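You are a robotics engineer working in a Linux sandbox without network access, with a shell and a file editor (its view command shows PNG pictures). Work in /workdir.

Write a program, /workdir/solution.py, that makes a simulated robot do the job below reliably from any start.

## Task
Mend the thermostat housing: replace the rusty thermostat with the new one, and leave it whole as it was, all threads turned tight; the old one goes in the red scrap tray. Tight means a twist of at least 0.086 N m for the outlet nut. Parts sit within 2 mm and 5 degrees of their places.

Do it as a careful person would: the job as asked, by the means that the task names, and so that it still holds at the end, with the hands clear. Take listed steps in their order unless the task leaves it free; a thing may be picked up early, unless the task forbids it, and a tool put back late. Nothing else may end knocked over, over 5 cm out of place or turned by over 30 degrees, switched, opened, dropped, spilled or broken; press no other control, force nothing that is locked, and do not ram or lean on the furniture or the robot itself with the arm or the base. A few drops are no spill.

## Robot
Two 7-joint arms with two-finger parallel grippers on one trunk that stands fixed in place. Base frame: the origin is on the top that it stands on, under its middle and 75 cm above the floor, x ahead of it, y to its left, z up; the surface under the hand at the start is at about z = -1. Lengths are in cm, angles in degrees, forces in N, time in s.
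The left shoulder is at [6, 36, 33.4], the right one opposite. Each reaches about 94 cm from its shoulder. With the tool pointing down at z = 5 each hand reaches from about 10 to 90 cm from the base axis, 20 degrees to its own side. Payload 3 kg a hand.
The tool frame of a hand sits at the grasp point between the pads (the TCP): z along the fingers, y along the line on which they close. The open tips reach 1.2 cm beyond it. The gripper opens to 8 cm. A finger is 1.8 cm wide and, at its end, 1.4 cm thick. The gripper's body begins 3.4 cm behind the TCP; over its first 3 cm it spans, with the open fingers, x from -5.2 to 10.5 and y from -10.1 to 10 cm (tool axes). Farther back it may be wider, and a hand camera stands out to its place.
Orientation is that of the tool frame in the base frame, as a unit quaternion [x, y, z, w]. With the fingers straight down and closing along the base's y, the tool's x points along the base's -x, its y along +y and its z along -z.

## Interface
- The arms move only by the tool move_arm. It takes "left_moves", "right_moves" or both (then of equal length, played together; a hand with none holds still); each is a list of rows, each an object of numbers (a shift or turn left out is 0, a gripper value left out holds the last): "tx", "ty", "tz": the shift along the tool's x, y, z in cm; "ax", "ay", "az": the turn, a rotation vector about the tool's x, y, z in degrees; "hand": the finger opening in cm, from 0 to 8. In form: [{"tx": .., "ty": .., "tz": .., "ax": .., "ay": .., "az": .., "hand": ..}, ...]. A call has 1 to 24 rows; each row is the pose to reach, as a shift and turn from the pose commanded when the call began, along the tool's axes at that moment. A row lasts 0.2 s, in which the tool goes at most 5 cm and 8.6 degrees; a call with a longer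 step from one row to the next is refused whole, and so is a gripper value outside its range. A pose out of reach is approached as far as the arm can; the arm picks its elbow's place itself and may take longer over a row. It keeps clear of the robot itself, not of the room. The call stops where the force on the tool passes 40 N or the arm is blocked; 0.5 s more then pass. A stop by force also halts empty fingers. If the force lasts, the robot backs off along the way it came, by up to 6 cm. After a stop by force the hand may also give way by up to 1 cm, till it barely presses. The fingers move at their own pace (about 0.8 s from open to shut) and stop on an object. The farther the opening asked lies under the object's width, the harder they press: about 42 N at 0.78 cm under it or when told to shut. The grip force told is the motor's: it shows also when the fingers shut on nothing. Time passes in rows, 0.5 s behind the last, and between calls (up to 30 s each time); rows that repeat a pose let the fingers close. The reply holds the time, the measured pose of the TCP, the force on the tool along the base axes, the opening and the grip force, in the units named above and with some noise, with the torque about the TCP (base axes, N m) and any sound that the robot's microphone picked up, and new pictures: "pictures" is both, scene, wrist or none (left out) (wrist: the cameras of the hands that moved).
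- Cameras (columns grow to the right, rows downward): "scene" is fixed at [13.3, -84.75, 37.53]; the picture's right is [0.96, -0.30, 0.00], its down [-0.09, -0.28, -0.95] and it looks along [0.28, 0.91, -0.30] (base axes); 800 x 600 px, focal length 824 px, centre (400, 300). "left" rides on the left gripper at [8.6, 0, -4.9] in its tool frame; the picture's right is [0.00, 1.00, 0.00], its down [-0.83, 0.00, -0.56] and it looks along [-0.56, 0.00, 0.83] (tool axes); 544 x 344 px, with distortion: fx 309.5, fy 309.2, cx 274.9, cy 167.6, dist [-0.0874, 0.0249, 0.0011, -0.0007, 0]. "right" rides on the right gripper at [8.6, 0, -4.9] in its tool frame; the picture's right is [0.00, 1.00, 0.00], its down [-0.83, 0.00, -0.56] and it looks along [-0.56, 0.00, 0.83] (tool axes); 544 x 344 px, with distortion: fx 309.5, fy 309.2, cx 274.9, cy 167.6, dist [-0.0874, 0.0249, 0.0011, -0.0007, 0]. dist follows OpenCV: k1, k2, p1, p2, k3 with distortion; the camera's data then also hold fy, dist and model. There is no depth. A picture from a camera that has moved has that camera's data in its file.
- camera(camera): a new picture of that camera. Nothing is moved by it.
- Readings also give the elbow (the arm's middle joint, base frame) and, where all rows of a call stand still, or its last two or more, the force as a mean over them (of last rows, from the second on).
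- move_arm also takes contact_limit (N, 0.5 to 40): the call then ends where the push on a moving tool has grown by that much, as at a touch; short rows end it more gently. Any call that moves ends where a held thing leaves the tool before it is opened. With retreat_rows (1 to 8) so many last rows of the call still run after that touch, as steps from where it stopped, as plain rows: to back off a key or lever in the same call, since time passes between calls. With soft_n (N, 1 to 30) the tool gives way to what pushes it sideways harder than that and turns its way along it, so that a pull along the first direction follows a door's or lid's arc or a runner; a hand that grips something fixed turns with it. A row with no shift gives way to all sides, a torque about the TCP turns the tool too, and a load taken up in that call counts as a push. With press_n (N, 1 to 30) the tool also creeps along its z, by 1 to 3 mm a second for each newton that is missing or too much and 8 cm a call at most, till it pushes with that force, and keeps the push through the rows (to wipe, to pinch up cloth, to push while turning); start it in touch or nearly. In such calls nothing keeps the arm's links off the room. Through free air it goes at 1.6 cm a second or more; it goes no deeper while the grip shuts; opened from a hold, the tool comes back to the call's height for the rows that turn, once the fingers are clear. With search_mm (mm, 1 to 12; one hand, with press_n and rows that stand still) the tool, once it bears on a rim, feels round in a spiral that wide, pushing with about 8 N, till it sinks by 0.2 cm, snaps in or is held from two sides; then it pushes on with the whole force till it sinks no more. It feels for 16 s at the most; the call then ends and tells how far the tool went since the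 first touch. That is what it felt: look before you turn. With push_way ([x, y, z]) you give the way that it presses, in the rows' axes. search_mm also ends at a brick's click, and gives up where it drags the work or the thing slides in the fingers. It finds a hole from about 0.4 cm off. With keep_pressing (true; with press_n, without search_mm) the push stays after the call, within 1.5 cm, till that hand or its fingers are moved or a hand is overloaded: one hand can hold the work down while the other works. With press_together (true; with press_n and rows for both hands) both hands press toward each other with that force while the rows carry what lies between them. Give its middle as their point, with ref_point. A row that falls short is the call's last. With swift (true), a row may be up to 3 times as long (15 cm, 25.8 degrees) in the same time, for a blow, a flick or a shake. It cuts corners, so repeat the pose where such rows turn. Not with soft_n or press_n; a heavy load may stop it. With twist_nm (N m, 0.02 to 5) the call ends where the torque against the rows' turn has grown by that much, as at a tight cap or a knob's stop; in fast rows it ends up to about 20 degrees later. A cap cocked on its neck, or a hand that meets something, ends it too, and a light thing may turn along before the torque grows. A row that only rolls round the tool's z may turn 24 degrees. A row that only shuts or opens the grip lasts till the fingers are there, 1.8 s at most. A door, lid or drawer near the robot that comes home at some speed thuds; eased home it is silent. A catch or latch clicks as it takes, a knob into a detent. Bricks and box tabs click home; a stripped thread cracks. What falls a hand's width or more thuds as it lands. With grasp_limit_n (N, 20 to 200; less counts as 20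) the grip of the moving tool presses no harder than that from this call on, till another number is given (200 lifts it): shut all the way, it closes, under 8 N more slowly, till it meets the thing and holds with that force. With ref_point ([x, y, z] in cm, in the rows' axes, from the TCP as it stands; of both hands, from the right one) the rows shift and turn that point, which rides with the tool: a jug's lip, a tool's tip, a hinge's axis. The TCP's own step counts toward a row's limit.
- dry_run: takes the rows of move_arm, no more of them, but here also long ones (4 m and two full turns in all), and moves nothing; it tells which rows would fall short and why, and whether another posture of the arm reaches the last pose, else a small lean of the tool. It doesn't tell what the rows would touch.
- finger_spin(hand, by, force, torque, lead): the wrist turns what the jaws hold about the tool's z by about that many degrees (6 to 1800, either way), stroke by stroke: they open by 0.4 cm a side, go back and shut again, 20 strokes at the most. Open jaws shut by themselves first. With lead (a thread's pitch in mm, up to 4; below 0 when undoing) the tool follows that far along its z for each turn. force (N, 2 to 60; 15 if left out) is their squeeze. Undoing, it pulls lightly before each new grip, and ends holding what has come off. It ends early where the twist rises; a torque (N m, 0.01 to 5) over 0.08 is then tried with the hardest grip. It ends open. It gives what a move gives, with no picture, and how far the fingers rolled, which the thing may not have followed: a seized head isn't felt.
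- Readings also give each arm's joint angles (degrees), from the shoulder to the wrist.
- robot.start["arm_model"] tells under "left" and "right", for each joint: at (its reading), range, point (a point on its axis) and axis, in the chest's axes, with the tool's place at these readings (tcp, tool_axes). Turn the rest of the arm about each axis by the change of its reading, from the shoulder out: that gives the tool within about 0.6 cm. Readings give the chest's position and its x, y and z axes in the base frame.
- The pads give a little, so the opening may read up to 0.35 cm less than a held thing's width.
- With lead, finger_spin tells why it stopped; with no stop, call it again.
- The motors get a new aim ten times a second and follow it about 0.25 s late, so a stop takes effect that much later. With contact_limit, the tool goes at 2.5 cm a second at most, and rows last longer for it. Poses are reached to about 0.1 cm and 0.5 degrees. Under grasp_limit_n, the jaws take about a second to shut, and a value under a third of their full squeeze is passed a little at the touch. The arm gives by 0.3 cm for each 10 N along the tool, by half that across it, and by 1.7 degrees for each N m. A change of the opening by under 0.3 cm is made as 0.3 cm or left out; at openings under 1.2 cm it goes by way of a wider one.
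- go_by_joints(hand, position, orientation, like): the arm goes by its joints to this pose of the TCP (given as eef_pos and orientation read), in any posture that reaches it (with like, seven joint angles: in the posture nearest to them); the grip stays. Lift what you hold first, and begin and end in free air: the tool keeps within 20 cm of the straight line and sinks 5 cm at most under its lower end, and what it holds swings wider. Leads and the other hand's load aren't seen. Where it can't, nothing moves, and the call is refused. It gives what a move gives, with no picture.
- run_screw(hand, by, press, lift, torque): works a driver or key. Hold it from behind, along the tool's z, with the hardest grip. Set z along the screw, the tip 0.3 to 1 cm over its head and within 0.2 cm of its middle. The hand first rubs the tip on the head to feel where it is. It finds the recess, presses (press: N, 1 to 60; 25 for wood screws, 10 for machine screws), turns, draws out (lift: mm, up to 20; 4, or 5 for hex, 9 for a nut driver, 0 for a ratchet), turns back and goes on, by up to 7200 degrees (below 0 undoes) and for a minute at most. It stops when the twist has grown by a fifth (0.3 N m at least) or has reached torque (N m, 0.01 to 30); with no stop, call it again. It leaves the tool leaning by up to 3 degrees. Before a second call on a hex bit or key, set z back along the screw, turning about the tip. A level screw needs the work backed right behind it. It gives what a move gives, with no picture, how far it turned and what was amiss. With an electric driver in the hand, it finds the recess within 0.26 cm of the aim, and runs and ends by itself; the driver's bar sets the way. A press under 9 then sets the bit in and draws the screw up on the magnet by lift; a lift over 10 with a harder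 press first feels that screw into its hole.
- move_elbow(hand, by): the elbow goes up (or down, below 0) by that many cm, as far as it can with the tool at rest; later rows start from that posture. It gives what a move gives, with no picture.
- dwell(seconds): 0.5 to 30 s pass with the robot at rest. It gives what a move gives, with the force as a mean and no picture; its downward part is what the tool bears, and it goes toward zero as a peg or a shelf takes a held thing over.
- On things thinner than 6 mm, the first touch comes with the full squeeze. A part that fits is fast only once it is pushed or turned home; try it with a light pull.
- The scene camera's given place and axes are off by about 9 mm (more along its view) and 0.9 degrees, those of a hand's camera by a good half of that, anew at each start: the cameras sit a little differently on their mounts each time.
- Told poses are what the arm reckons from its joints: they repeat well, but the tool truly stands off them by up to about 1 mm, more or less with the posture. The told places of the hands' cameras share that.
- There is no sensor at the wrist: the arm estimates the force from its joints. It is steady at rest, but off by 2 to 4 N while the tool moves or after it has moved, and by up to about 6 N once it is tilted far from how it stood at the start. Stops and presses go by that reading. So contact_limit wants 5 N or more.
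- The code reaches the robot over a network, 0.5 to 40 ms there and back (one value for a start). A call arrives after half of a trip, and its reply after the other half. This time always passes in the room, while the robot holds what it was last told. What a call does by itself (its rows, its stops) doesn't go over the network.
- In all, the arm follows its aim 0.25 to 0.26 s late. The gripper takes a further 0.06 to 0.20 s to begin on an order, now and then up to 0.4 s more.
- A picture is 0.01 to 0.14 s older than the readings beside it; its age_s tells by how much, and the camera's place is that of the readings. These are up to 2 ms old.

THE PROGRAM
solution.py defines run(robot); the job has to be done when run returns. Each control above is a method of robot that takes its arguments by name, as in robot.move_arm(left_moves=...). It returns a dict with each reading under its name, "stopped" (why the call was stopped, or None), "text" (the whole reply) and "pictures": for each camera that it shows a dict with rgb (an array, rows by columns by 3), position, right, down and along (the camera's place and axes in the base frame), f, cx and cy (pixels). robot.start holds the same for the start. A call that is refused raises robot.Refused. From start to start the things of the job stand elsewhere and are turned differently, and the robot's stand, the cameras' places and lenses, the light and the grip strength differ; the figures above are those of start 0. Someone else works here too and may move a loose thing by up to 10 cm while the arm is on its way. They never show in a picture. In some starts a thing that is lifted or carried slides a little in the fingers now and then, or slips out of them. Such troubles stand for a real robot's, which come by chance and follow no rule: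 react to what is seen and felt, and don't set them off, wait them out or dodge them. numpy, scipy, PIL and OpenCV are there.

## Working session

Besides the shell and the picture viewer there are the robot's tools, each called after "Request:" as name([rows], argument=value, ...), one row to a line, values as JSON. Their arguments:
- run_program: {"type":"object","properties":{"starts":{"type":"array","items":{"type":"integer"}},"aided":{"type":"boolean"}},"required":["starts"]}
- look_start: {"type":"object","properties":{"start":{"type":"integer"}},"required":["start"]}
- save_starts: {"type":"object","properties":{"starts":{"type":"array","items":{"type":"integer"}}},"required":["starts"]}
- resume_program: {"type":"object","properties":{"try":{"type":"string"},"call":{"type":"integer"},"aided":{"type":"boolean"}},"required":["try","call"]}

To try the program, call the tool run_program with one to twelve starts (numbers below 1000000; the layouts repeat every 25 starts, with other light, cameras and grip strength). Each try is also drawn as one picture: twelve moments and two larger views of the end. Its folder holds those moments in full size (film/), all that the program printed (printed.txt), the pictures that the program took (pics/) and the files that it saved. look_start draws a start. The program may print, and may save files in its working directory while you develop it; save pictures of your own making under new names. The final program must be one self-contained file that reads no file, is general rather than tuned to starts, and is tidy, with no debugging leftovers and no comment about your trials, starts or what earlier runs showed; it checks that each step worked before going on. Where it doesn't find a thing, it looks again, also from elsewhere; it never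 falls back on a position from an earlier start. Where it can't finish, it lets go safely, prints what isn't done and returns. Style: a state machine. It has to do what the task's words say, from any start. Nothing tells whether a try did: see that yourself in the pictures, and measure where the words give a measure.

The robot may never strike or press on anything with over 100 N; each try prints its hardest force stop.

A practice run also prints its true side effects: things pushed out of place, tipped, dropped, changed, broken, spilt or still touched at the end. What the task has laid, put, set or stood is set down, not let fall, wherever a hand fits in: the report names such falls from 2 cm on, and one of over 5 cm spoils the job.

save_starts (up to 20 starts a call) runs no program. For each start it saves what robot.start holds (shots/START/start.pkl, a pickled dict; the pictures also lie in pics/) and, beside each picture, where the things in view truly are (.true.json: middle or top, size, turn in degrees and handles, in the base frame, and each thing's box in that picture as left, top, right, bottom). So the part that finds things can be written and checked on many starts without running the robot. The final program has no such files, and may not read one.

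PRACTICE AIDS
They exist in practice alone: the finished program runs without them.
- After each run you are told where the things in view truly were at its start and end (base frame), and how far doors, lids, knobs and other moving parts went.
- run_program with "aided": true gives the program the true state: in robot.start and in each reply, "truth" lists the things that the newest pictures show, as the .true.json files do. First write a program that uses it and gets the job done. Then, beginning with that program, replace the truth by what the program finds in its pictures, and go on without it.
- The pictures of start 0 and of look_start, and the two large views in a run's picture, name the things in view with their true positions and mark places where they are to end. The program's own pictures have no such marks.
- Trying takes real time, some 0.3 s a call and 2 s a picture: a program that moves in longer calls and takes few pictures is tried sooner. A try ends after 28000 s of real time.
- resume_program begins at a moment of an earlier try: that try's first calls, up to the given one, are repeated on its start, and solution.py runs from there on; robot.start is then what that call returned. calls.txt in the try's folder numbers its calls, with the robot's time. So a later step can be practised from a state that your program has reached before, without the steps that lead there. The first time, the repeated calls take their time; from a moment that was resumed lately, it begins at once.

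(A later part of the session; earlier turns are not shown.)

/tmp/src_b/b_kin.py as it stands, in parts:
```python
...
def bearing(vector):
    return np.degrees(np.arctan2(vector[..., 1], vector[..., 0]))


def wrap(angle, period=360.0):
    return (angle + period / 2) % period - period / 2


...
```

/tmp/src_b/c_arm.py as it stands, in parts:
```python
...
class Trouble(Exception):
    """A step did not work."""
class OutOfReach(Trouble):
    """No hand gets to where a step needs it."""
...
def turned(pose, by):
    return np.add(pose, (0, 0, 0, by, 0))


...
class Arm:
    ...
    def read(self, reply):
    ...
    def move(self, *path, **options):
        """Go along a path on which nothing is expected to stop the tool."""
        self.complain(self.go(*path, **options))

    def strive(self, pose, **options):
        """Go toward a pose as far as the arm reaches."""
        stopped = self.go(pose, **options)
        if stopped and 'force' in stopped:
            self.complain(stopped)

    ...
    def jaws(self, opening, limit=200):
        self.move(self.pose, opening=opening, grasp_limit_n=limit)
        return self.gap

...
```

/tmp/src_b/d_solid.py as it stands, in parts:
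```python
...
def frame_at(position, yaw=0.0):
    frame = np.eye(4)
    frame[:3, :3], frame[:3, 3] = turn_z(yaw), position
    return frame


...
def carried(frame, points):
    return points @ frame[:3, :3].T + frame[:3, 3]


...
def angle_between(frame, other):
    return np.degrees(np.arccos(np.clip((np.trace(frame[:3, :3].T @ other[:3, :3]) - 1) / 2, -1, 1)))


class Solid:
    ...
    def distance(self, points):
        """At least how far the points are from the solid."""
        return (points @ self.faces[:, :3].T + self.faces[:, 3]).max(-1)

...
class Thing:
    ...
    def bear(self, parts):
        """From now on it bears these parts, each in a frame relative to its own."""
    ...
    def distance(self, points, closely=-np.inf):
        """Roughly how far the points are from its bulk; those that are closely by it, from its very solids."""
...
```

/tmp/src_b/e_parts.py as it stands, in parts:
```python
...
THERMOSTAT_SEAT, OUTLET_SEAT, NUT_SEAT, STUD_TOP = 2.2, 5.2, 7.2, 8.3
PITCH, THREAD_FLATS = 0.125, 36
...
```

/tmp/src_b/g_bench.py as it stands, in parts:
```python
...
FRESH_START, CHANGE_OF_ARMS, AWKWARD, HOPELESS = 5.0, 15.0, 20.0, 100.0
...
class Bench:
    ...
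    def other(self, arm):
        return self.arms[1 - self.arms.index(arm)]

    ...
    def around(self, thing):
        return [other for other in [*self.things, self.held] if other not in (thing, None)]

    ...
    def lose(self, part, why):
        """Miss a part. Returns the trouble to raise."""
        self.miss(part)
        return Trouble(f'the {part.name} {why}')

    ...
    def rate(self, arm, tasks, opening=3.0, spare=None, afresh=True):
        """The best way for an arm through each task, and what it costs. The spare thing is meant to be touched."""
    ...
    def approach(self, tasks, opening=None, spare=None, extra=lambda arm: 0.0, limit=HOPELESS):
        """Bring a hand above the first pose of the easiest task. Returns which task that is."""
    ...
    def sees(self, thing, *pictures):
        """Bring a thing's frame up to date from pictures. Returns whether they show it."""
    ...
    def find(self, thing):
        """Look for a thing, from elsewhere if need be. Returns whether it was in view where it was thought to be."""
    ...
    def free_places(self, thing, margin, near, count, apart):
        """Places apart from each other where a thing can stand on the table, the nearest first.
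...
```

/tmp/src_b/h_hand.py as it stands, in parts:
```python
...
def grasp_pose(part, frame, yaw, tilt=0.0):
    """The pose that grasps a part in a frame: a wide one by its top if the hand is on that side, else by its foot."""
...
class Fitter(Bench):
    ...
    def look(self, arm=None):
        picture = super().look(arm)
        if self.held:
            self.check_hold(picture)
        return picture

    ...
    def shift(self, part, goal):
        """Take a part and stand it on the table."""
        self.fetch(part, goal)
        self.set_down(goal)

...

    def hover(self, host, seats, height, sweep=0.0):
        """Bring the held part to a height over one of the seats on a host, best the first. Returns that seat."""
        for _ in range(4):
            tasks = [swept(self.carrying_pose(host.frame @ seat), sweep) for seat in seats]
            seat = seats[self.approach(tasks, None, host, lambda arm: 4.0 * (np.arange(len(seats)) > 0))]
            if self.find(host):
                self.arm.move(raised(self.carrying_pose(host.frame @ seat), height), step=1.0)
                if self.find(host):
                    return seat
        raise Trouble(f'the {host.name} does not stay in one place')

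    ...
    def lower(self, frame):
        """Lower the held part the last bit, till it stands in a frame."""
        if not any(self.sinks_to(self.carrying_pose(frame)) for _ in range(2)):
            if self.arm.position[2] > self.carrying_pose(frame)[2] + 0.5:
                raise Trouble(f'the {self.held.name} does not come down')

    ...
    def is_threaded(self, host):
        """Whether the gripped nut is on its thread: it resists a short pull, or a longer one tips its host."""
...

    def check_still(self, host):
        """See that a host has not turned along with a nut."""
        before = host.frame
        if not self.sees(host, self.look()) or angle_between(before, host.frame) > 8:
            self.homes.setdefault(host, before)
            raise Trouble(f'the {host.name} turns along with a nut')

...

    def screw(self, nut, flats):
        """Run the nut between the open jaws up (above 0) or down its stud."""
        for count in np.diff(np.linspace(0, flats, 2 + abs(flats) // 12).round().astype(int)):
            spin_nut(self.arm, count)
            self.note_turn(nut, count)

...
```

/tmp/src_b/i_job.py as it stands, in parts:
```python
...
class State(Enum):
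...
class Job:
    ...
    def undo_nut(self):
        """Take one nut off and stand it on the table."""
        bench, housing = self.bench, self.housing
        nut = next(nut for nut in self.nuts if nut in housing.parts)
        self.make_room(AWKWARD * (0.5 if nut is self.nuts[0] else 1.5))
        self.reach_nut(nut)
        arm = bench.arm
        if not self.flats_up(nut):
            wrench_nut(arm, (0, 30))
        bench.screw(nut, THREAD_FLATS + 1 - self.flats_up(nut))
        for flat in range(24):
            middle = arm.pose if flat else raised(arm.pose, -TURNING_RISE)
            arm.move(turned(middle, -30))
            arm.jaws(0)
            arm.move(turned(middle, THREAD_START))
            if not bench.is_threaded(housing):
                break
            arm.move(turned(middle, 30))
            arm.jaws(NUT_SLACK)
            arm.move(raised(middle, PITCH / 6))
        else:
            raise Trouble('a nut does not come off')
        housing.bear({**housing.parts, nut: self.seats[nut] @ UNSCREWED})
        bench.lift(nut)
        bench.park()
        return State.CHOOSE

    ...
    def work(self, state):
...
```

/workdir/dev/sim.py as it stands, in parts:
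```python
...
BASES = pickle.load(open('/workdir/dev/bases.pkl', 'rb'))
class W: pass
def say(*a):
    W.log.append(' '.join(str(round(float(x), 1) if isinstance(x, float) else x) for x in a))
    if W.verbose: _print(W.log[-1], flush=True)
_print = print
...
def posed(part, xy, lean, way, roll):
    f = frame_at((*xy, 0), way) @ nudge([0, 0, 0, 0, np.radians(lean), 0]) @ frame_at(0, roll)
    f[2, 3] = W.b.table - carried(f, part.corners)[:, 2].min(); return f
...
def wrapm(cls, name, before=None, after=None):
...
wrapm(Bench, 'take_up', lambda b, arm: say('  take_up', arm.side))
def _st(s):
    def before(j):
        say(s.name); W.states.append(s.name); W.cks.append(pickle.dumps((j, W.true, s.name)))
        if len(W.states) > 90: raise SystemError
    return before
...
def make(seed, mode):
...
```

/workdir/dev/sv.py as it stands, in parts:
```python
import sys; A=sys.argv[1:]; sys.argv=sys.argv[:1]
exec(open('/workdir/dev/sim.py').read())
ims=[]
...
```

View /workdir/view/m.png

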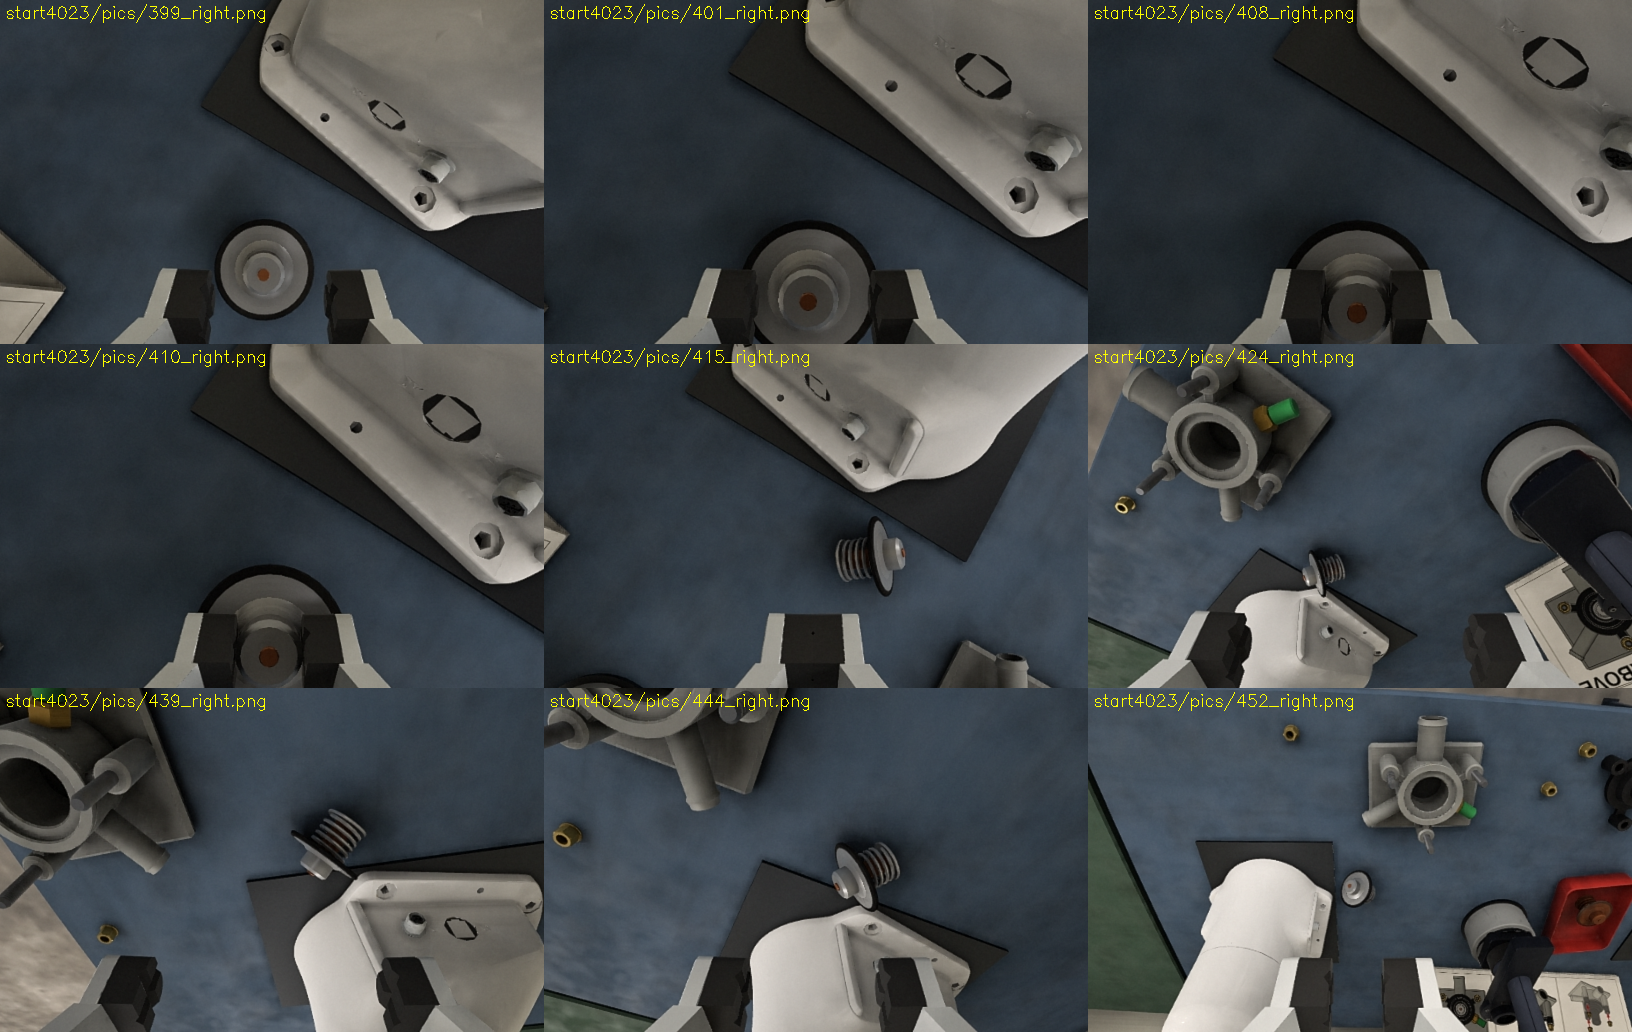

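```bash
cd /workdir && python - <<'EOF'
import re
p='src/h_hand.py'; s=open(p).read()
old=s[s.index('    def check_still(self, host):'):s.index('    def screw(self, nut, flats):')]
new='''    def kept_still(self, host):
        """Whether a host has not turned along with a nut. If it has, it is to be put back in the end."""
        before = host.frame
        still = self.sees(host, self.look()) and angle_between(before, host.frame) < 8
        if not still:
            self.homes.setdefault(host, before)
        return still

    def note_turn(self, nut, flats):
        host = self.host(nut)
        frame = host.parts[nut].copy()
        frame[2, 3] = max(frame[2, 3] + flats * PITCH / 6, NUT_SEAT)
        host.bear({**host.parts, nut: frame})
        if not self.kept_still(host):
            raise Trouble(f'the {host.name} turns along with a nut')

'''
s=s.replace(old,new)
old='''    def hover(self, host, seats, height, sweep=0.0):'''
new='''    def drag_clear(self, part):
        """Pinch a lying part whichever way the jaws fit round it, and drag it to where it can be picked up."""
        corners, opening = carried(part.frame, part.corners), 2 * part.radius + 1.6
        middle = corners.mean(0)
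        shifts = [(*(place - middle)[:2], 0.1, 0, 0) for place in self.free_places(part, 2.0, middle, 12, 3.0)]
        shifts = np.array([shift for shift in shifts if self.slides_freely(part, shift[:3])])
        if not len(shifts) or corners[:, 2].min() > self.table + 1:
            raise OutOfReach('no hand gets there')
        regrips = grasp_pose(part, part.frame, bearing(part.frame[:, 2]) - part.yaw, 30) + shifts[:, None]
        prices = np.min([self.rate(arm, regrips, part.grip.opening, part)[0] for arm in self.arms], 0)
        prices = np.minimum(prices, 2 * AWKWARD) + np.linalg.norm(shifts, axis=1)
        pinches = [(*middle, *grip) for grip in product(part.grip.yaws, (0, -22, 30))]
        tasks = np.array([(pinch, pinch + shift) for pinch in pinches for shift in shifts])
        prices = np.tile(prices - prices.min(), len(pinches)) + abs(tasks[:, 0, 4]) / 10
        pinch, end = tasks[self.approach(tasks, opening, part, lambda arm: prices)]
        if self.find(part):
            self.arm.lower(pinch)
            self.arm.jaws(0, 20)
            self.arm.strive(end, step=0.5, contact_limit=14)
            self.arm.jaws(opening)
        raise self.lose(part, 'had to be dragged into the open')

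    def slides_freely(self, part, shift):
        """Whether a part can be shifted without coming up against another thing."""
        corners = carried(part.frame, part.corners) + np.linspace((0, 0, 0), shift, 10)[:, None]
        gaps = np.array([other.distance(corners, 3.0).min(1) for other in self.around(part)])
        return np.all(gaps > np.minimum(gaps[:, :1] - 0.1, 0.7))

'''+old
s=s.replace(old,new)
open(p,'w').write(s)

p='src/i_job.py'; s=open(p).read()
old='''            if not bench.is_threaded(housing):
                break
            arm.move(turned(middle, 30))
'''
new='''            still = bench.kept_still(housing)
            if not bench.is_threaded(housing):
                break
            if not still:
                raise Trouble('a nut sticks on its stud')
            arm.move(turned(middle, 30))
'''
assert old in s; s=s.replace(old,new)
open(p,'w').write(s)
EOF
grep -n "def stand_up" -A 24 src/i_job.py; sed -n 80,200p dev/log.py; cat dev/drop.py dev/dr.sh
```

```text
300:    def stand_up(self):
301-        """Stand a fallen part on the table.
302-
303-        Where no hand gets at it, the outlet is taken by its top lug, and the rusty thermostat may stay in the tray.
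304-        """
305-        bench, part = self.bench, self.fallen()[0]
306-        try:
307-            bench.pick_up_fallen(part)
308-        except OutOfReach:
309-            if part is self.old and self.tray.distance(carried(part.frame, part.corners.mean(0)[None])) < 0:
310-                bench.detach(part)
311-                self.tray.bear({part: np.linalg.inv(self.tray.frame) @ part.frame})
312-                return State.CHOOSE
313-            if part is not self.outlet:
314-                raise
315-            part.grip = LUG_GRIP._replace(beside=1.05 * STUDS[np.argmax(STUDS @ part.frame[2, :2])])
316-            bench.pick_up_fallen(part)
317-        bench.park()
318-        return State.CHOOSE
319-
320-    def make_way(self):
321-        """Move the neighbour that hinders most away from a thing that no hand gets at; after a failure, the next."""
322-        bench = self.bench
323-        sought = next(iter(bench.hemmed_in))
324-        movable = [thing for thing in bench.things
_ch = Fitter.check_hold
def _ch2(b, pic):
    LAST['hold'] = b.hold
    return _ch(b, pic)
Fitter.check_hold = _ch2
trace(Fitter, 'check_hold', _hold)
def _move(r, a, *path, **k):
    if k.get('step', 9) <= 0.2: return (a.position - a.pose[:3], 'F', a.force, a.gap)
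trace(Arm, 'go', _move)
def _play(r, a, poses, openings=None, **k):
    if len(poses) == 1 and openings is None: LAST.setdefault('steps', []).append(f'{a.gap * 100 - 100:.0f}/{a.twist * 100:.0f}')
trace(Arm, 'play', _play)
trace(Fitter, 'is_threaded', lambda r, b, h: (r, LAST['share'], carried(LAST['frame'], within(h.frame, b.arm.pose[:3])) - b.arm.pose[:3], np.degrees(np.arccos(min(LAST['frame'][2, 2], 1)))))
trace(Fitter, 'sits', lambda r, b, part, pic: (part.name, r, LAST['share'], carried(part.frame - b.frame(part), part.corners.mean(0)), part.lean, truth_of(part, b.frame(part))))
trace(Fitter, 'finds_seated', lambda r, b, part, *a: (part.name, r))
def _pt(r, arm, angles):
    a, b = angles[0], angles[-1]
    n = Thing('nut', NUT, arm.frame @ NUT_IN_JAWS, 60)
    return (b - a, r, *LAST.pop('steps', [])[-26:], truth_of(n), 'hyaw', [t['yaw'] for t in P.truth if 'housing' in t['name']])
_wr = wrench_nut
def wrench_nut(*a, **k):
    LAST.pop('steps', 0)
    return _wr(*a, **k)
trace(None, 'wrench_nut', _pt)
trace(None, 'plan_view', lambda r, p, pts, paints: (int((r[0] > .4).sum()), r[0].max()) if paints == ['rust'] else None)
class Saver(pickle.Pickler):
    def persistent_id(s, o): return 'robot' if o is P else o.__name__ if isinstance(o, type) and globals().get(o.__name__) is o and o.__name__ != 'Counter' else None
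class Loader(pickle.Unpickler):
    def persistent_load(s, i): return P if i == 'robot' else globals()[i]
def _state(state):
    def before(job):
        with open(f'ck{P.n}.pkl', 'wb') as f: Saver(f).dump((job, state.name))
        pickle.dump(LOOKS, open('looks.pkl', 'wb'))
        return ('=========', f'cpu {time.process_time():.0f}')
    return before
for _s in State:
    if hasattr(Job, _s.name.lower()) and _s.name != 'CHOOSE': trace(Job, _s.name.lower(), before=_state(_s))
_run = run
def run(robot):
    global P
    P = Proxy(robot)
    try:
        if RESUME:
            P.n = RESUME[1]
            job, name = Loader(open(f'/workdir/runs/{RESUME[0]}/ck{RESUME[1]}.pkl', 'rb')).load()
            PATCH(job)
            job.work(State[name])
        else: _run(P)
    except Exception: print(traceback.format_exc()[-1500:])
    pickle.dump(LOOKS, open('looks.pkl', 'wb'))
    say('END')
_print = print
def print(*a, flush=False):
    with open('log.txt', 'a') as f: _print(*a, file=f)
    if not flush and a[0].startswith(('Done', 'Not', 'Trace')): _print(*a)

# forced drops
DROP = dict(p=0.5, rows=None, count=0, most=3)
_g = Fitter.grasp
def _grasp(b, part):
    _g(b, part)
    rng = DROP.setdefault('rng', np.random.default_rng(int(abs(b.arms[0].robot.start['left_eef_pos'][0]) * 1000) + P.n))
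    DROP['bench'] = b
    DROP['rows'] = int(rng.uniform(2, 36)) if rng.random() < DROP['p'] * (part.lean < 10) and DROP['count'] < DROP['most'] else None
Fitter.grasp = _grasp
_pl = Arm.play
def _playd(a, poses, openings=None, **k):
    if DROP['rows'] is None or not DROP['bench'].held: return _pl(a, poses, openings, **k)
    if DROP['rows'] > len(poses):
        DROP['rows'] -= len(poses)
        return _pl(a, poses, openings, **k)
    n, DROP['rows'] = DROP['rows'], None
    DROP['count'] += 1
    _pl(a, poses[:n], None, **k)
    say('DROP', DROP['bench'].held.name, a.pose, 'from housing', *[np.linalg.norm(t.place[:2] - a.pose[:2]).round(1) for t in DROP['bench'].things if t.name == 'housing'])
    _pl(a, [a.pose], [a.gap + 0.5])
    _pl(a, [raised(a.pose, 1.5), raised(a.pose, 3)])
    _pl(a, [a.pose], [0])
    return 'made drop'
Arm.play = _playd
#!/bin/bash
for d in "$@"; do echo == $d; grep "DROP\|tumble\|TROUBLE\|stand_up ===\|!! " /workdir/runs/$d/log.txt | grep -v "made drop\|slipped out" | sed "s,head pan[^|]*| ,,; s,; the commanded.*,,; s,=======.*,,; s,  *, ,g" | cut -c1-170 | uniq -f2; done
```

```bash
cd /workdir && python - <<'EOF'
p='src/h_hand.py'; s=open(p).read()
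old=s[s.index('        if self.find(part):\n            self.arm.lower(pinch)'):s.index('    def slides_freely')]
new='''        if self.find(part):
            self.arm.lower(np.r_[carried(part.frame, part.corners).mean(0), pinch[3:]])
            self.arm.jaws(0, 20)
            self.arm.strive(end, step=0.5, contact_limit=14)
            self.arm.jaws(opening)

'''
s=s.replace(old,new)
open(p,'w').write(s)
p='src/i_job.py'; s=open(p).read()
old='''        Where no hand gets at it, the outlet is taken by its top lug, and the rusty thermostat may stay in the tray.
'''
new='''        Where no hand gets at it, the outlet is taken by its top lug, and a thermostat is first dragged clear,
        unless it is the rusty one and lies in the tray.
'''
assert old in s; s=s.replace(old,new)
old='''            if part is not self.outlet:
                raise
'''
new='''            if part in (self.old, self.new):
                bench.drag_clear(part)
                raise bench.lose(part, 'had to be dragged into the open')
'''+old
assert old in s; s=s.replace(old,new)
open(p,'w').write(s)
EOF
awk 'length>120' src/*.py; export OMP_NUM_THREADS=1 OPENBLAS_NUM_THREADS=1
cat >> /tmp/patch_sim.txt <<'EOF'
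EOF
python - <<'EOF'
p='/workdir/dev/sim.py'; s=open(p).read()
old="def _st(s):"
new='''if hasattr(Fitter, 'drag_clear'):
    def _dc(r, b, part):
        shift = b.arm.position - carried(part.frame, part.corners).mean(0)
        part.frame = frame_at((*shift[:2], 0)) @ part.frame; say('  DRAG', shift.round(1), 'skew', wrap(b.arm.pose[3] - bearing(part.frame[:, 2]), 180), 'tilt', b.arm.pose[4])
    wrapm(Fitter, 'drag_clear', after=_dc)
'''+old
s=s.replace(old,new,1); open(p,'w').write(s)
EOF
cat > /tmp/t23.py <<'EOF'
import sys; sys.argv=['x']
exec(open('/workdir/dev/sim.py').read())
keys=sorted(BASES); _print(keys)
seed=keys.index(23)
J, W.rng = make(seed,'same'); W.J, W.b = J, J.bench; b=J.bench
W.true, W.rows, W.width, W.drops, W.p, W.log, W.verbose = {}, None, 0, 0, 0, [], False
W.depth, W.cost, W.worst, W.hard, W.states, W.grasps, W.cks, W.rated = 0, [], 0, 0, [], 0, [], []
st=State.CALIBRATE
while st is not State.FIT_NEW: st=getattr(J,st.name.lower())()
f=posed(J.new,(0,0),65,35,0); f[:2,3]+= np.array([9.1,22.6])-carried(f,np.array([0,0,2.08]))[:2]
J.new.frame=f; W.verbose=True
t=time.process_time()
J.work(State.CHOOSE); _print(time.process_time()-t)
EOF
python /tmp/t23.py | head -70
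```

```text
[0, 1, 2, 3, 4, 5, 6, 8, 9, 10, 11, 12, 13, 14, 15, 16, 17, 18, 19, 20, 21, 22, 23, 24]
STAND_UP
  oor reach l26 l22 r28
  take_up right
  go right [ 10.  23.   2. 120. -22.] c=24 top=38 l229 r137 l228 l228 r24 l10 r24
  DRAG [-2.6 -1.9  0.1] skew 85.0 tilt -22.0
LANDS new thermostat [ 5.13 19.53  0.69] 65 gaps []
STAND_UP: the new thermostat had to be dragged into the open
RECOVER
SEARCH
  oor views r126 r153 l15
  take_up right
  go right [ 17.  11.  21. 145.   0.] c=2 top=38 r12 r1 l2 r13 r1
  go right [ 28.  20.  31. 180.   0.] c=1 top=31 r1 r2 l2
  oor views r103 r104 l228
  go right [ 11.  -2.  31. 105.   0.] c=2 top=31 r2 r1 l3
  go right [ 7. 18. 11. 80.  0.] c=16 top=31 r14 r14 l28
  take_up right
  go right [ 12.  17.  15. 145.   0.] c=3 top=38 r15 r1 l4 r16 r1
  go right [ 24.  21.  27. 180.   0.] c=13 top=27 r13 r14 l128
STAND_UP
  oor reach r18 r17 l14
  go right [  7.  21.   2. 140. -22.] c=22 top=27 l229 r11 r21 r20 l228
  DRAG [-0.2  0.   0.1] skew -75.0 tilt -22.0
LANDS new thermostat [ 4.85 19.54  0.69] 65 gaps []
STAND_UP: the new thermostat had to be dragged into the open
RECOVER
SEARCH
  oor views r155 r153 l15
  take_up right
  go right [ 17.  11.  21. 145.   0.] c=2 top=38 r16 r1 l2 r18 r1
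  go right [ 28.  20.  31. 180.   0.] c=1 top=31 r1 r2 l2
  oor views r103 r104 l228
  go right [ 11.  -2.  31. 105.   0.] c=2 top=31 r2 r1 l3
  go right [ 6. 18. 11. 80.  0.] c=17 top=31 r14 r14 l29
  take_up right
  go right [ 12.  17.  15. 145.   0.] c=4 top=38 r16 r1 l4 r17 r1
  go right [ 24.  21.  27. 180.   0.] c=15 top=27 r15 r15 l128
STAND_UP
  oor reach r18 r17 l14
  go right [  7.  21.   2. 140. -22.] c=21 top=27 l229 r11 r21 r20 l228
  DRAG [0.1 0.  0.1] skew -75.0 tilt -22.0
LANDS new thermostat [ 5.05 19.57  0.69] 65 gaps []
STAND_UP: the new thermostat had to be dragged into the open
RECOVER
SEARCH
  oor views r155 r153 l15
  take_up right
  go right [ 17.  11.  21. 145.   0.] c=2 top=38 r16 r1 l2 r18 r1
  go right [ 28.  20.  31. 180.   0.] c=1 top=31 r1 r2 l2
  oor views r103 r104 l228
  go right [ 11.  -2.  31. 105.   0.] c=2 top=31 r2 r1 l3
  go right [ 7. 18. 11. 80.  0.] c=16 top=31 r14 r14 l28
  take_up right
  go right [ 12.  17.  15. 145.   0.] c=3 top=38 r15 r1 l4 r16 r1
  go right [ 24.  21.  27. 180.   0.] c=14 top=27 r14 r14 l128
STAND_UP
  oor reach r18 r17 l14
  go right [  7.  21.   2. 140. -22.] c=21 top=27 l229 r11 r21 r21 l228
  DRAG [-0.1  0.   0.1] skew -75.0 tilt -22.0
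LANDS new thermostat [ 5.17 19.59  0.69] 65 gaps []
STAND_UP: the new thermostat had to be dragged into the open
RECOVER
SEARCH
  oor views r155 r153 l15
  take_up right
  go right [ 17.  11.  21. 145.   0.] c=2 top=38 r16 r1 l2 r18 r1
  go right [ 28.  20.  31. 180.   0.] c=1 top=31 r1 r2 l2
  oor views r103 r104 l228
  go right [ 11.  -2.  31. 105.   0.] c=2 top=31 r2 r1 l3Traceback (most recent call last):
  File "/tmp/t23.py", line 13, in <module>
    J.work(State.CHOOSE); _print(time.process_time()-t)
    ~~~~~~^^^^^^^^^^^^^^
  File "/workdir/src/i_job.py", line 360, in work
    state = getattr(self, state.name.lower())()
  File "<string>", line 84, in g
  File "/workdir/src/i_job.py", line 295, in search
    bench.search(thing, housing.place + (0, 0, OUTLET_SEAT))
    ~~~~~~~~~~~~^^^^^^^^^^^^^^^^^^^^^^^^^^^^^^^^^^^^^^^^^^^^
  File "/workdir/src/g_bench.py", line 293, in search
    if pictures and (self.sees_standing(thing, pictures) or self.traces(thing, pictures, hint)):
                                                            ~~~~~~~~~~~^^^^^^^^^^^^^^^^^^^^^^^
  File "/workdir/src/g_bench.py", line 327, in traces
    pictures = self.close_views(part, place)
  File "/workdir/src/g_bench.py", line 305, in close_views
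    return list(self.views(place, np.add(NEAR_VIEW, thing.radius)))
  File "/workdir/src/g_bench.py", line 255, in views
    self.approach(tasks, opening, spare, lambda other: prices + HOPELESS * (other is not arm))
    ~~~~~~~~~~~~~^^^^^^^^^^^^^^^^^^^^^^^^^^^^^^^^^^^^^^^^^^^^^^^^^^^^^^^^^^^^^^^^^^^^^^^^^^^^^
  File "<string>", line 114, in _ap2
  File "/workdir/src/g_bench.py", line 199, in approach
    self.travel(ways[index], None if self.held else opening)
    ~~~~~~~~~~~^^^^^^^^^^^^^^^^^^^^^^^^^^^^^^^^^^^^^^^^^^^^^
  File "<string>", line 83, in g
  File "<string>", line 109, in _tv
  File "<string>", line 10, in say
BrokenPipeError: [Errno 32] Broken pipe
Exception ignored on flushing sys.stdout:
BrokenPipeError: [Errno 32] Broken pipe
```

```bash
cd /workdir && python - <<'EOF'
p='src/h_hand.py'; s=open(p).read()
old=s[s.index('    def drag_clear'):s.index('    def hover(self')]
new='''    def drags(self, part, middle):
        """The best shifts and turns that bring a lying part to where it can be picked up, and what they cost."""
        drags = []
        for place in self.free_places(part, 2.0, middle, 16, 3.0):
            shift = (*(place - middle)[:2], 0.1)
            corners = carried(part.frame, part.corners) + np.linspace((0, 0, 0), shift, 10)[:, None]
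            gaps = np.array([other.distance(corners, 3.0).min(1) for other in self.around(part)])
            if np.all(gaps > np.minimum(gaps[:, :1] - 0.1, 0.7)):
                drags += [(*shift, turn, 0) for turn in (0, -45, 45, -90, 90)]
        if not drags or middle[2] > self.table + part.radius + 0.5:
            raise OutOfReach(f'the {part.name} cannot be dragged anywhere')
        drags = np.array(drags)
        regrips = (*middle, bearing(part.frame[:, 2]), 30) + drags[:, None]
        costs = np.min([self.rate(arm, regrips, part.grip.opening, part)[0] for arm in self.arms], 0)
        costs += abs(drags) @ (0.5, 0.5, 0, 0.05, 0)
        best = np.argsort(costs)[:12]
        return drags[best], costs[best]

    def drag_clear(self, part):
        """Pinch a lying part whichever way the jaws fit round it, and drag it over the table into the open."""
        middle, opening = carried(part.frame, part.corners).mean(0), 2 * part.radius + 1.6
        drags, costs = self.drags(part, middle)
        pinches = np.array([(*middle, *grip) for grip in product(part.grip.yaws, (0, -22, 30))])
        tasks = np.array([(pinch, pinch + drag * (1, 1, 1, 0, 0), pinch + drag) for pinch in pinches for drag in drags])
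        prices = np.tile(costs, len(pinches)) + abs(tasks[:, 0, 4]) / 10
        pinch, *way = tasks[self.approach(tasks, opening, part, lambda arm: prices)]
        if self.find(part):
            self.arm.lower(np.r_[carried(part.frame, part.corners).mean(0), pinch[3:]])
            self.arm.jaws(0, 20)
            self.arm.move(*way, step=0.5, turn=5)
            self.arm.jaws(opening)

'''
s=s.replace(old,new)
open(p,'w').write(s)
p='/workdir/dev/sim.py'; s=open(p).read()
old=s[s.index("if hasattr(Fitter, 'drag_clear'):"):s.index("def _st(s):")]
new='''if hasattr(Fitter, 'drag_clear'):
    def _dc(r, b, part):
        m = carried(part.frame, part.corners).mean(0); shift = b.arm.position - m; turn = b.arm.pose[3] - W.pinch[3]
        part.frame = frame_at((*(m + shift)[:2], 0), turn) @ frame_at((*-m[:2], 0)) @ part.frame; say('  DRAG', shift.round(1), wrap(turn), 'skew', wrap(b.arm.pose[3] - bearing(part.frame[:, 2]), 180), 'tilt', b.arm.pose[4])
    wrapm(Fitter, 'drag_clear', after=_dc)
    def _lw(a, pose, *x, **k): W.pinch = pose
    wrapm(Arm, 'lower', _lw)
'''
s=s.replace(old,new,1); open(p,'w').write(s)
EOF
awk 'length>120' src/*.py; export OMP_NUM_THREADS=1 OPENBLAS_NUM_THREADS=1; python /tmp/t23.py > /tmp/o.txt; head -50 /tmp/o.txt; tail -3 /tmp/o.txt
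```

```text
[0, 1, 2, 3, 4, 5, 6, 8, 9, 10, 11, 12, 13, 14, 15, 16, 17, 18, 19, 20, 21, 22, 23, 24]
STAND_UP
  oor reach l26 l22 r28
  oor drag_clear l35 r10 l228 l228 r120
STAND_UP: no hand gets there
RECOVER
MAKE_WAY
  take_up right
  go right [26. 10.  5. 28.  0.] c=1 top=38 l2 r2 l9 r1 l20 l11 r1 l10 r1
  grasp housing
  go right [25.  8.  5. 53. -0.] c=2 top=8 r2
SEARCH
  oor views r129 r128 l7
  go right [ 17.  11.  21. 130.   0.] c=3 top=21 r3
  go right [ 30.  22.  31. 180.   0.] c=1 top=31 r1 r2 l2
  oor views r102 r103 l228
  go right [ 8. 14. 21. 90.  0.] c=20 top=31 r20 r19 l5
  go right [ 8. 20. 11. 65.  0.] c=19 top=21 r18 r7 l14
  take_up right
  go right [ 12.  17.  15. 115.   0.] c=3 top=38 r18 r1 l5 r19 r1
  go right [ 26.  23.  27. 180.   0.] c=8 top=27 r8 r8 l125
STAND_UP
  oor reach r24 r24 l22
  oor drag_clear l32 r10 r104 r107 l228
STAND_UP: no hand gets there
RECOVER
MAKE_WAY
  take_up right
  go right [25.  8.  5. 53.  0.] c=1 top=38 l2 r2 l10 r1 r7 r1 l9 r8 r1
  grasp housing
  go right [27. 10.  5. 53.  0.] c=2 top=8 r2
SEARCH
  oor views r130 r128 l7
  go right [ 17.  11.  21. 130.   0.] c=3 top=21 r3
  go right [ 30.  22.  31. 180.   0.] c=1 top=31 r1 r2 l2
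  oor views r102 r103 l228
  go right [ 8. 14. 21. 90.  0.] c=21 top=31 r20 r19 l5
  go right [ 8. 20. 11. 65.  0.] c=19 top=21 r19 r7 l14
  take_up right
  go right [ 12.  17.  15. 115.   0.] c=3 top=38 r18 r1 l5 r19 r1
  go right [ 26.  23.  27. 180.   0.] c=8 top=27 r8 r8 l125
STAND_UP
  oor reach r23 r23 l21
  oor drag_clear l30 r9 r104 r111 l228
STAND_UP: no hand gets there
RECOVER
MAKE_WAY
  take_up right
  go right [27. 10.  5. 53.  0.] c=1 top=38 l2 r2 l4 r1 r7 r1 l10 r8 r1
  grasp housing
FINISH
Done. Twists of the nuts: 0.20 N m, 0.20 N m, 0.20 N m
28.898663311999996
```

```bash
cd /workdir && python - <<'EOF'
p='src/h_hand.py'; s=open(p).read()
old=s[s.index('    def drags('):s.index('    def hover(self')]
new='''    def drags(self, part, middle):
        """The shifts and turns that bring a lying part to a free place without meeting another thing."""
        drags = []
        for place in self.free_places(part, 2.0, middle, 16, 3.0):
            shift = (*(place - middle)[:2], 0.1)
            corners = carried(part.frame, part.corners) + np.linspace((0, 0, 0), shift, 10)[:, None]
            gaps = np.array([other.distance(corners, 3.0).min(1) for other in self.around(part)])
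            if np.all(gaps > np.minimum(gaps[:, :1] - 0.1, 0.7)):
                drags += [(*shift, turn, 0) for turn in (0, -45, 45, -90, 90)]
        if not drags or middle[2] > self.table + part.radius + 0.5:
            raise OutOfReach(f'the {part.name} cannot be dragged anywhere')
        return np.array(drags)

    def drag_clear(self, part):
        """Pinch a lying part whichever way the jaws fit round it, and drag it to where it can be picked up."""
        def costs(poses):
            return np.min([self.rate(arm, poses[:, None], opening, part)[0] for arm in self.arms], 0)

        middle, opening = carried(part.frame, part.corners).mean(0), 2 * part.radius + 1.6
        drags = self.drags(part, middle)
        pinches = np.array([(*middle, *grip) for grip in product(range(0, 360, 15), (0, -22, 30))])
        pinches = pinches[np.argsort(costs(pinches))[:6]]
        prices = costs((*middle, bearing(part.frame[:, 2]), 30) + drags) + abs(drags) @ (0.5, 0.5, 0, 0.05, 0)
        tasks = [(pinch, pinch + drag * (1, 1, 1, 0, 0), pinch + drag) for pinch in pinches for drag in drags]
        pinch, *way = tasks[self.approach(tasks, opening, part, lambda arm: np.tile(prices, len(pinches)))]
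        if self.find(part):
            self.arm.lower(np.r_[carried(part.frame, part.corners).mean(0), pinch[3:]])
            self.arm.jaws(0, 20)
            self.arm.move(*way, step=0.5, turn=5)
            self.arm.jaws(opening)

'''
s=s.replace(old,new)
open(p,'w').write(s)
EOF
awk 'length>120' src/*.py; export OMP_NUM_THREADS=1 OPENBLAS_NUM_THREADS=1; python /tmp/t23.py > /tmp/o.txt; head -50 /tmp/o.txt; tail -3 /tmp/o.txt
```

```text
[0, 1, 2, 3, 4, 5, 6, 8, 9, 10, 11, 12, 13, 14, 15, 16, 17, 18, 19, 20, 21, 22, 23, 24]
STAND_UP
  oor reach l26 l22 r28
  oor drag_clear l228 r24 l35 r10 l228 l228 r24
STAND_UP: no hand gets there
RECOVER
MAKE_WAY
  take_up right
  go right [26. 10.  5. 28.  0.] c=1 top=38 l2 r2 l9 r1 l20 l11 r1 l10 r1
  grasp housing
  go right [25.  8.  5. 53. -0.] c=2 top=8 r2
SEARCH
  oor views r129 r128 l7
  go right [ 17.  11.  21. 130.   0.] c=3 top=21 r3
  go right [ 30.  22.  31. 180.   0.] c=1 top=31 r1 r2 l2
  oor views r102 r103 l228
  go right [ 8. 14. 21. 90.  0.] c=20 top=31 r20 r19 l5
  go right [ 8. 20. 11. 65.  0.] c=19 top=21 r18 r7 l14
  take_up right
  go right [ 12.  17.  15. 115.   0.] c=3 top=38 r18 r1 l5 r19 r1
  go right [ 26.  23.  27. 180.   0.] c=8 top=27 r8 r8 l125
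STAND_UP
  oor reach r24 r24 l22
  oor drag_clear l228 r24 l32 r10 r31 r24 l228
STAND_UP: no hand gets there
RECOVER
MAKE_WAY
  take_up right
  go right [25.  8.  5. 53.  0.] c=1 top=38 l2 r2 l10 r1 r7 r1 l9 r8 r1
  grasp housing
  go right [27. 10.  5. 53.  0.] c=2 top=8 r2
SEARCH
  oor views r130 r128 l7
  go right [ 17.  11.  21. 130.   0.] c=3 top=21 r3
  go right [ 30.  22.  31. 180.   0.] c=1 top=31 r1 r2 l2
  oor views r102 r103 l228
  go right [ 8. 14. 21. 90.  0.] c=21 top=31 r20 r19 l5
  go right [ 8. 20. 11. 65.  0.] c=19 top=21 r19 r7 l14
  take_up right
  go right [ 12.  17.  15. 115.   0.] c=3 top=38 r18 r1 l5 r19 r1
  go right [ 26.  23.  27. 180.   0.] c=8 top=27 r8 r8 l125
STAND_UP
  oor reach r23 r23 l21
  oor drag_clear l228 r24 l31 r9 r29 r24 l228
STAND_UP: no hand gets there
RECOVER
MAKE_WAY
  take_up right
  go right [27. 10.  5. 53.  0.] c=1 top=38 l2 r2 l4 r1 r7 r1 l10 r8 r1
  grasp housing
FINISH
Done. Twists of the nuts: 0.20 N m, 0.20 N m, 0.20 N m
33.750452481
```

```bash
cd /workdir && export OMP_NUM_THREADS=1 OPENBLAS_NUM_THREADS=1; head -n -2 /tmp/t23.py > /tmp/t23b.py; cat >> /tmp/t23b.py <<'EOF'
np.set_printoptions(precision=0, suppress=True, linewidth=200)
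part=J.new; middle=carried(part.frame, part.corners).mean(0); opening=7
_print([(t.name,t.place.round()) for t in b.things], middle)
_print(np.array(b.free_places(part,2.0,middle,16,3.0))[:,:2].T)
drags=b.drags(part,middle)
def costs(poses, o=opening): return np.min([b.rate(arm, poses[:, None], o, part)[0] for arm in b.arms], 0)
pinches = np.array([(*middle, *grip) for grip in product(range(0, 360, 15), (0, -22, 30))])
c=costs(pinches); o=np.argsort(c)[:6]; _print(pinches[o], c[o]); pinches=pinches[o]
for tilt in (0,15,30):
    _print(tilt); _print(costs((*middle, bearing(part.frame[:, 2]), tilt) + drags, 4.3).reshape(-1,5).T)
_print((drags[::5,:2]+middle[:2]).T)
for p in pinches[:3]:
    _print(b.rate(b.arms[1], np.array([(p, p + d * (1, 1, 1, 0, 0), p + d) for d in drags]), opening, part)[0].reshape(-1,5).T)
EOF
python /tmp/t23b.py
```

```text
[0, 1, 2, 3, 4, 5, 6, 8, 9, 10, 11, 12, 13, 14, 15, 16, 17, 18, 19, 20, 21, 22, 23, 24]
[('scrap tray', array([  3., -13.,  -1.])), ('leaflet', array([-12.,  -8.,  -1.])), ('new thermostat', array([ 8., 22.,  1.])), ('housing', array([26., 10., -1.])), ('nut', array([30., -5., -1.])), ('nut', array([27., 23., -1.])), ('nut', array([26., 28., -1.])), ('outlet', array([ 26., -13.,  -1.]))] [10. 23.  2.]
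[[10.  7. 13. 10.  6. 16. 14.  9. 17. 13.  5. 19. 20. 10.  6. 13.]
 [22. 21. 21. 18. 18. 22. 18. 15. 19. 15. 15. 23. 26. 12. 12. 11.]]
[[ 10.  23.   2. 120. -22.]
 [ 10.  23.   2. 105. -22.]
 [ 10.  23.   2.  60. -22.]
 [ 10.  23.   2. 285. -22.]
 [ 10.  23.   2. 255.  30.]
 [ 10.  23.   2.  15. -22.]] [ 24.  26. 105. 126. 126. 128.]
0
[[176. 162. 167. 134. 134. 167. 140. 123. 228.  26. 141. 228. 151. 131. 162.  22.]
 [168. 175. 136. 131. 143. 123.  16.  28.  12.   9. 128.  29. 137. 131. 126.  23.]
 [132. 133.  19.  12.  19. 122.  20. 129. 128.  22. 140.  28. 140. 148. 165. 155.]
 [130. 126. 228. 228. 127. 228. 228. 228. 228. 228. 129. 228. 228. 228. 228. 227.]
 [133. 133.  32.  11.  19.  32.  19. 123.  18.  23. 141. 142. 148. 136. 166.  34.]]
15
[[182. 180. 181. 145. 143. 166. 147.  22. 229.  31.  20. 229. 137.   9.  12. 131.]
 [148. 160.  21.  21. 137.  15. 129.  11.  16. 125.  19.  30. 129.  16. 134. 125.]
 [182. 173. 172. 138. 138. 173. 144.  20. 150.  31.  15. 159. 171.  29. 123.  22.]
 [130. 162. 158. 125. 152. 129.  38. 124. 137.  26. 130. 133. 125. 128. 228. 129.]
 [173. 160. 160. 129. 129. 176. 133.  14. 139.  14. 131. 188. 183.  22. 140.  25.]]
30
[[183. 182. 229. 162. 159. 229. 229. 136. 159. 142. 127. 229. 159.  25.  10. 141.]
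 [136. 150.  15.  19. 133.  23. 137.  11. 128. 127.  17. 133.  27.  20. 128. 139.]
 [182. 182. 182. 182. 182. 182. 185. 174. 188. 229. 174. 178. 183. 229. 139. 129.]
 [142. 137. 133.  12.  14. 147. 130.  24. 136. 136.  25.  29.  21. 230. 146. 230.]
 [183. 183. 183. 183. 183. 183. 183. 147. 183. 151. 145. 183. 184.  21. 134.  27.]]
[[10.  7. 13. 10.  6. 16. 14.  9. 17. 13.  5. 19. 20. 10.  6. 13.]
 [22. 21. 21. 18. 18. 22. 18. 15. 19. 15. 15. 23. 26. 12. 12. 11.]]
[[ 28.  24. 129.  30. 127. 129. 152.  27. 129.  39. 133. 129. 129. 229. 136. 229.]
 [128. 229. 129. 229. 229. 192. 229. 229. 129. 229. 229. 185. 129. 229. 229. 129.]
 [129. 154. 129. 173. 137. 129. 174. 159. 129. 179. 137. 129. 129. 229. 155. 229.]
 [130. 230. 230. 230. 230. 230. 230. 230. 230. 230. 230. 230. 130. 230. 230. 230.]
 [130. 186. 130. 230. 160. 130. 230. 230. 130. 180. 137. 130. 130. 230. 230. 230.]]
[[ 27. 137.  32.  32. 149. 158.  36.  40. 164. 148. 158. 176. 166. 152. 152. 229.]
 [129. 229. 229. 229. 229. 125. 229. 229. 229. 229. 229. 229. 229. 229. 229. 229.]
 [152. 145. 173. 173. 152. 177. 175.  43. 205. 188. 158. 189. 167. 229. 165. 229.]
 [130. 230. 230. 230. 230. 230. 230. 230. 230. 230. 230. 230. 230. 230. 230. 230.]
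 [229. 200. 230. 230. 177. 230. 175. 187. 205. 179. 162. 190. 230. 230. 171. 230.]]
[[105. 106. 106. 106. 106. 106. 106. 112. 106. 106. 118. 106. 106. 228. 228. 228.]
 [129. 129. 229. 229. 229. 229. 229. 229. 229. 229. 229. 119. 107. 229. 229. 229.]
 [116. 225. 223. 229. 229. 116. 229. 229. 229. 229. 229. 109. 106. 229. 229. 229.]
 [229. 229. 229. 229. 229. 229. 229. 229. 229. 229. 229. 229. 229. 229. 229. 229.]
 [120. 229. 226. 229. 229. 114. 229. 229. 229. 229. 229. 111. 107. 229. 229. 229.]]
```

```bash
cd /workdir && python - <<'EOF'
p='src/h_hand.py'; s=open(p).read()
old=s[s.index('    def drags('):s.index('    def hover(self')]
new='''    def slides_freely(self, part, shift):
        """Whether a part can be shifted over the table without coming up against another thing."""
        corners = carried(part.frame, part.corners) + np.linspace((0, 0, 0), shift[:3], 10)[:, None]
        gaps = np.array([other.distance(corners, 3.0).min(1) for other in self.around(part)])
        return corners[..., 2].min() < self.table + 0.7 and np.all(gaps > np.minimum(gaps[:, :1] - 0.1, 0.7))

    def drag_clear(self, part):
        """Pinch a lying part whichever way the jaws fit round it, and drag it to where it can be picked up."""
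        def costs(poses):
            return np.min([self.rate(arm, poses[:, None], opening, part)[0] for arm in self.arms], 0)

        middle, opening = carried(part.frame, part.corners).mean(0), 2 * part.radius + 1.6
        shifts = [(*(place - middle)[:2], 0.1, 0, 0) for place in self.free_places(part, 2.0, middle, 30, 3.0)]
        shifts = np.array([shift for shift in shifts if np.linalg.norm(shift) > 2 and self.slides_freely(part, shift)])
        if not len(shifts):
            raise OutOfReach(f'the {part.name} cannot be dragged anywhere')
        pinches = np.array([(*middle, *grip) for grip in product(range(0, 360, 15), (0, -22, 15, 30))])
        pinches = pinches[np.argsort(costs(pinches))[:8]]
        prices = np.min([costs((*middle, bearing(part.frame[:, 2]), tilt) + shifts) for tilt in (0, 15, 30)], 0)
        prices = np.tile(prices + np.linalg.norm(shifts, axis=1) / 2, len(pinches))
        tasks = [(pinch, pinch + shift) for pinch in pinches for shift in shifts]
        pinch, end = tasks[self.approach(tasks, opening, part, lambda arm: prices)]
        if self.find(part):
            self.arm.lower(np.r_[carried(part.frame, part.corners).mean(0), pinch[3:]])
            self.arm.jaws(0, 20)
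            self.arm.move(end, step=0.5, contact_limit=14)
            self.arm.jaws(opening)

'''
s=s.replace(old,new)
open(p,'w').write(s)
EOF
awk 'length>120' src/*.py; export OMP_NUM_THREADS=1 OPENBLAS_NUM_THREADS=1; python /tmp/t23.py > /tmp/o.txt; grep -v "oor views\|take_up" /tmp/o.txt | head -60; tail -3 /tmp/o.txt
```

```text
[0, 1, 2, 3, 4, 5, 6, 8, 9, 10, 11, 12, 13, 14, 15, 16, 17, 18, 19, 20, 21, 22, 23, 24]
STAND_UP
  oor reach l26 l22 r28
  go right [ 10.  23.   2. 120. -22.] c=27 top=38 l228 r24 l228 r22 l127 r9 l48 r10 l228 l228 r24 l10 r24
  DRAG [-0.6 -7.9  0.1] 0.0 skew 85.0 tilt -22.0
LANDS new thermostat [ 7.13 13.53  0.69] 65 gaps []
STAND_UP: the new thermostat had to be dragged into the open
RECOVER
SEARCH
  go right [ 3. -9. 31. 80.  0.] c=10 top=31 r10 r9 l33
  go right [ 16.   3.  21. 130.   0.] c=1 top=38 r8 r1 l2 r9 r1
  go right [ 21.  14.  21. 180.   0.] c=1 top=21 r1
  go right [ 9. 15. 11. 50.  0.] c=14 top=24 r14 r13 l12
  go right [  9.  15.  11. 130.   0.] c=13 top=11 r12 r1 l2
  go right [ 12.  15.  11. 180.   0.] c=12 top=11 r12 r2 l7
STAND_UP
  go right [ 10.  16.   3. 215.   0.] c=17 top=11 r9 r7 l28
  grasp new thermostat
  go right [ 31.  41.   4. 240.  60.] c=26 top=17 r31 r19 r23
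FIT_NEW
  go right [ 31.  41.   4. 260.  15.] c=10 top=7 l1 r1 r10 r3 l3
  grasp new thermostat
  go right [26. 10.  6. 28. 20.] c=24 top=38 r140 r24 r127 r24
FIT_OUTLET
  go right [ 26. -13.   4.  40.  15.] c=2 top=10 l2 r2 l1 r1 r2 r2 l1
  grasp outlet
  go right [26. 10. 10. 68. 15.] c=11 top=14 r11 r22
FIT_NUT
  go right [ 30.  -5.   1. 120.   0.] c=13 top=38 l2 r2 l14 r2 r7 r2 l1 r7 r2
  grasp nut
  go right [22.  8.  9. 36.  0.] c=10 top=13 r10 r21
TIGHTEN_NUT
FIT_NUT
  go right [ 27.  23.   1. 240.   0.] c=17 top=13 l2 r2 l2 r3 r13 r17 l33
  grasp nut
  go right [ 30.   7.   9. 156.   0.] c=17 top=13 r17 r22
TIGHTEN_NUT
FIT_NUT
  go right [ 26.  28.   1. 120.   0.] c=13 top=24 l2 r2 l228 r2 r6 r9 l9
  grasp nut
  go right [26. 15.  9. 96. -0.] c=18 top=13 r18 r29
TIGHTEN_NUT
PUT_BACK
  go right [26. 10.  9. 68.  0.] c=0 top=13 l9 r1 r0
  grasp housing
  go right [16. 10.  9. 68.  0.] c=5 top=12 r5
FINISH
Done. Twists of the nuts: 0.20 N m, 0.20 N m, 0.20 N m
7.739158827999999
FINISH
Done. Twists of the nuts: 0.20 N m, 0.20 N m, 0.20 N m
7.739158827999999
```

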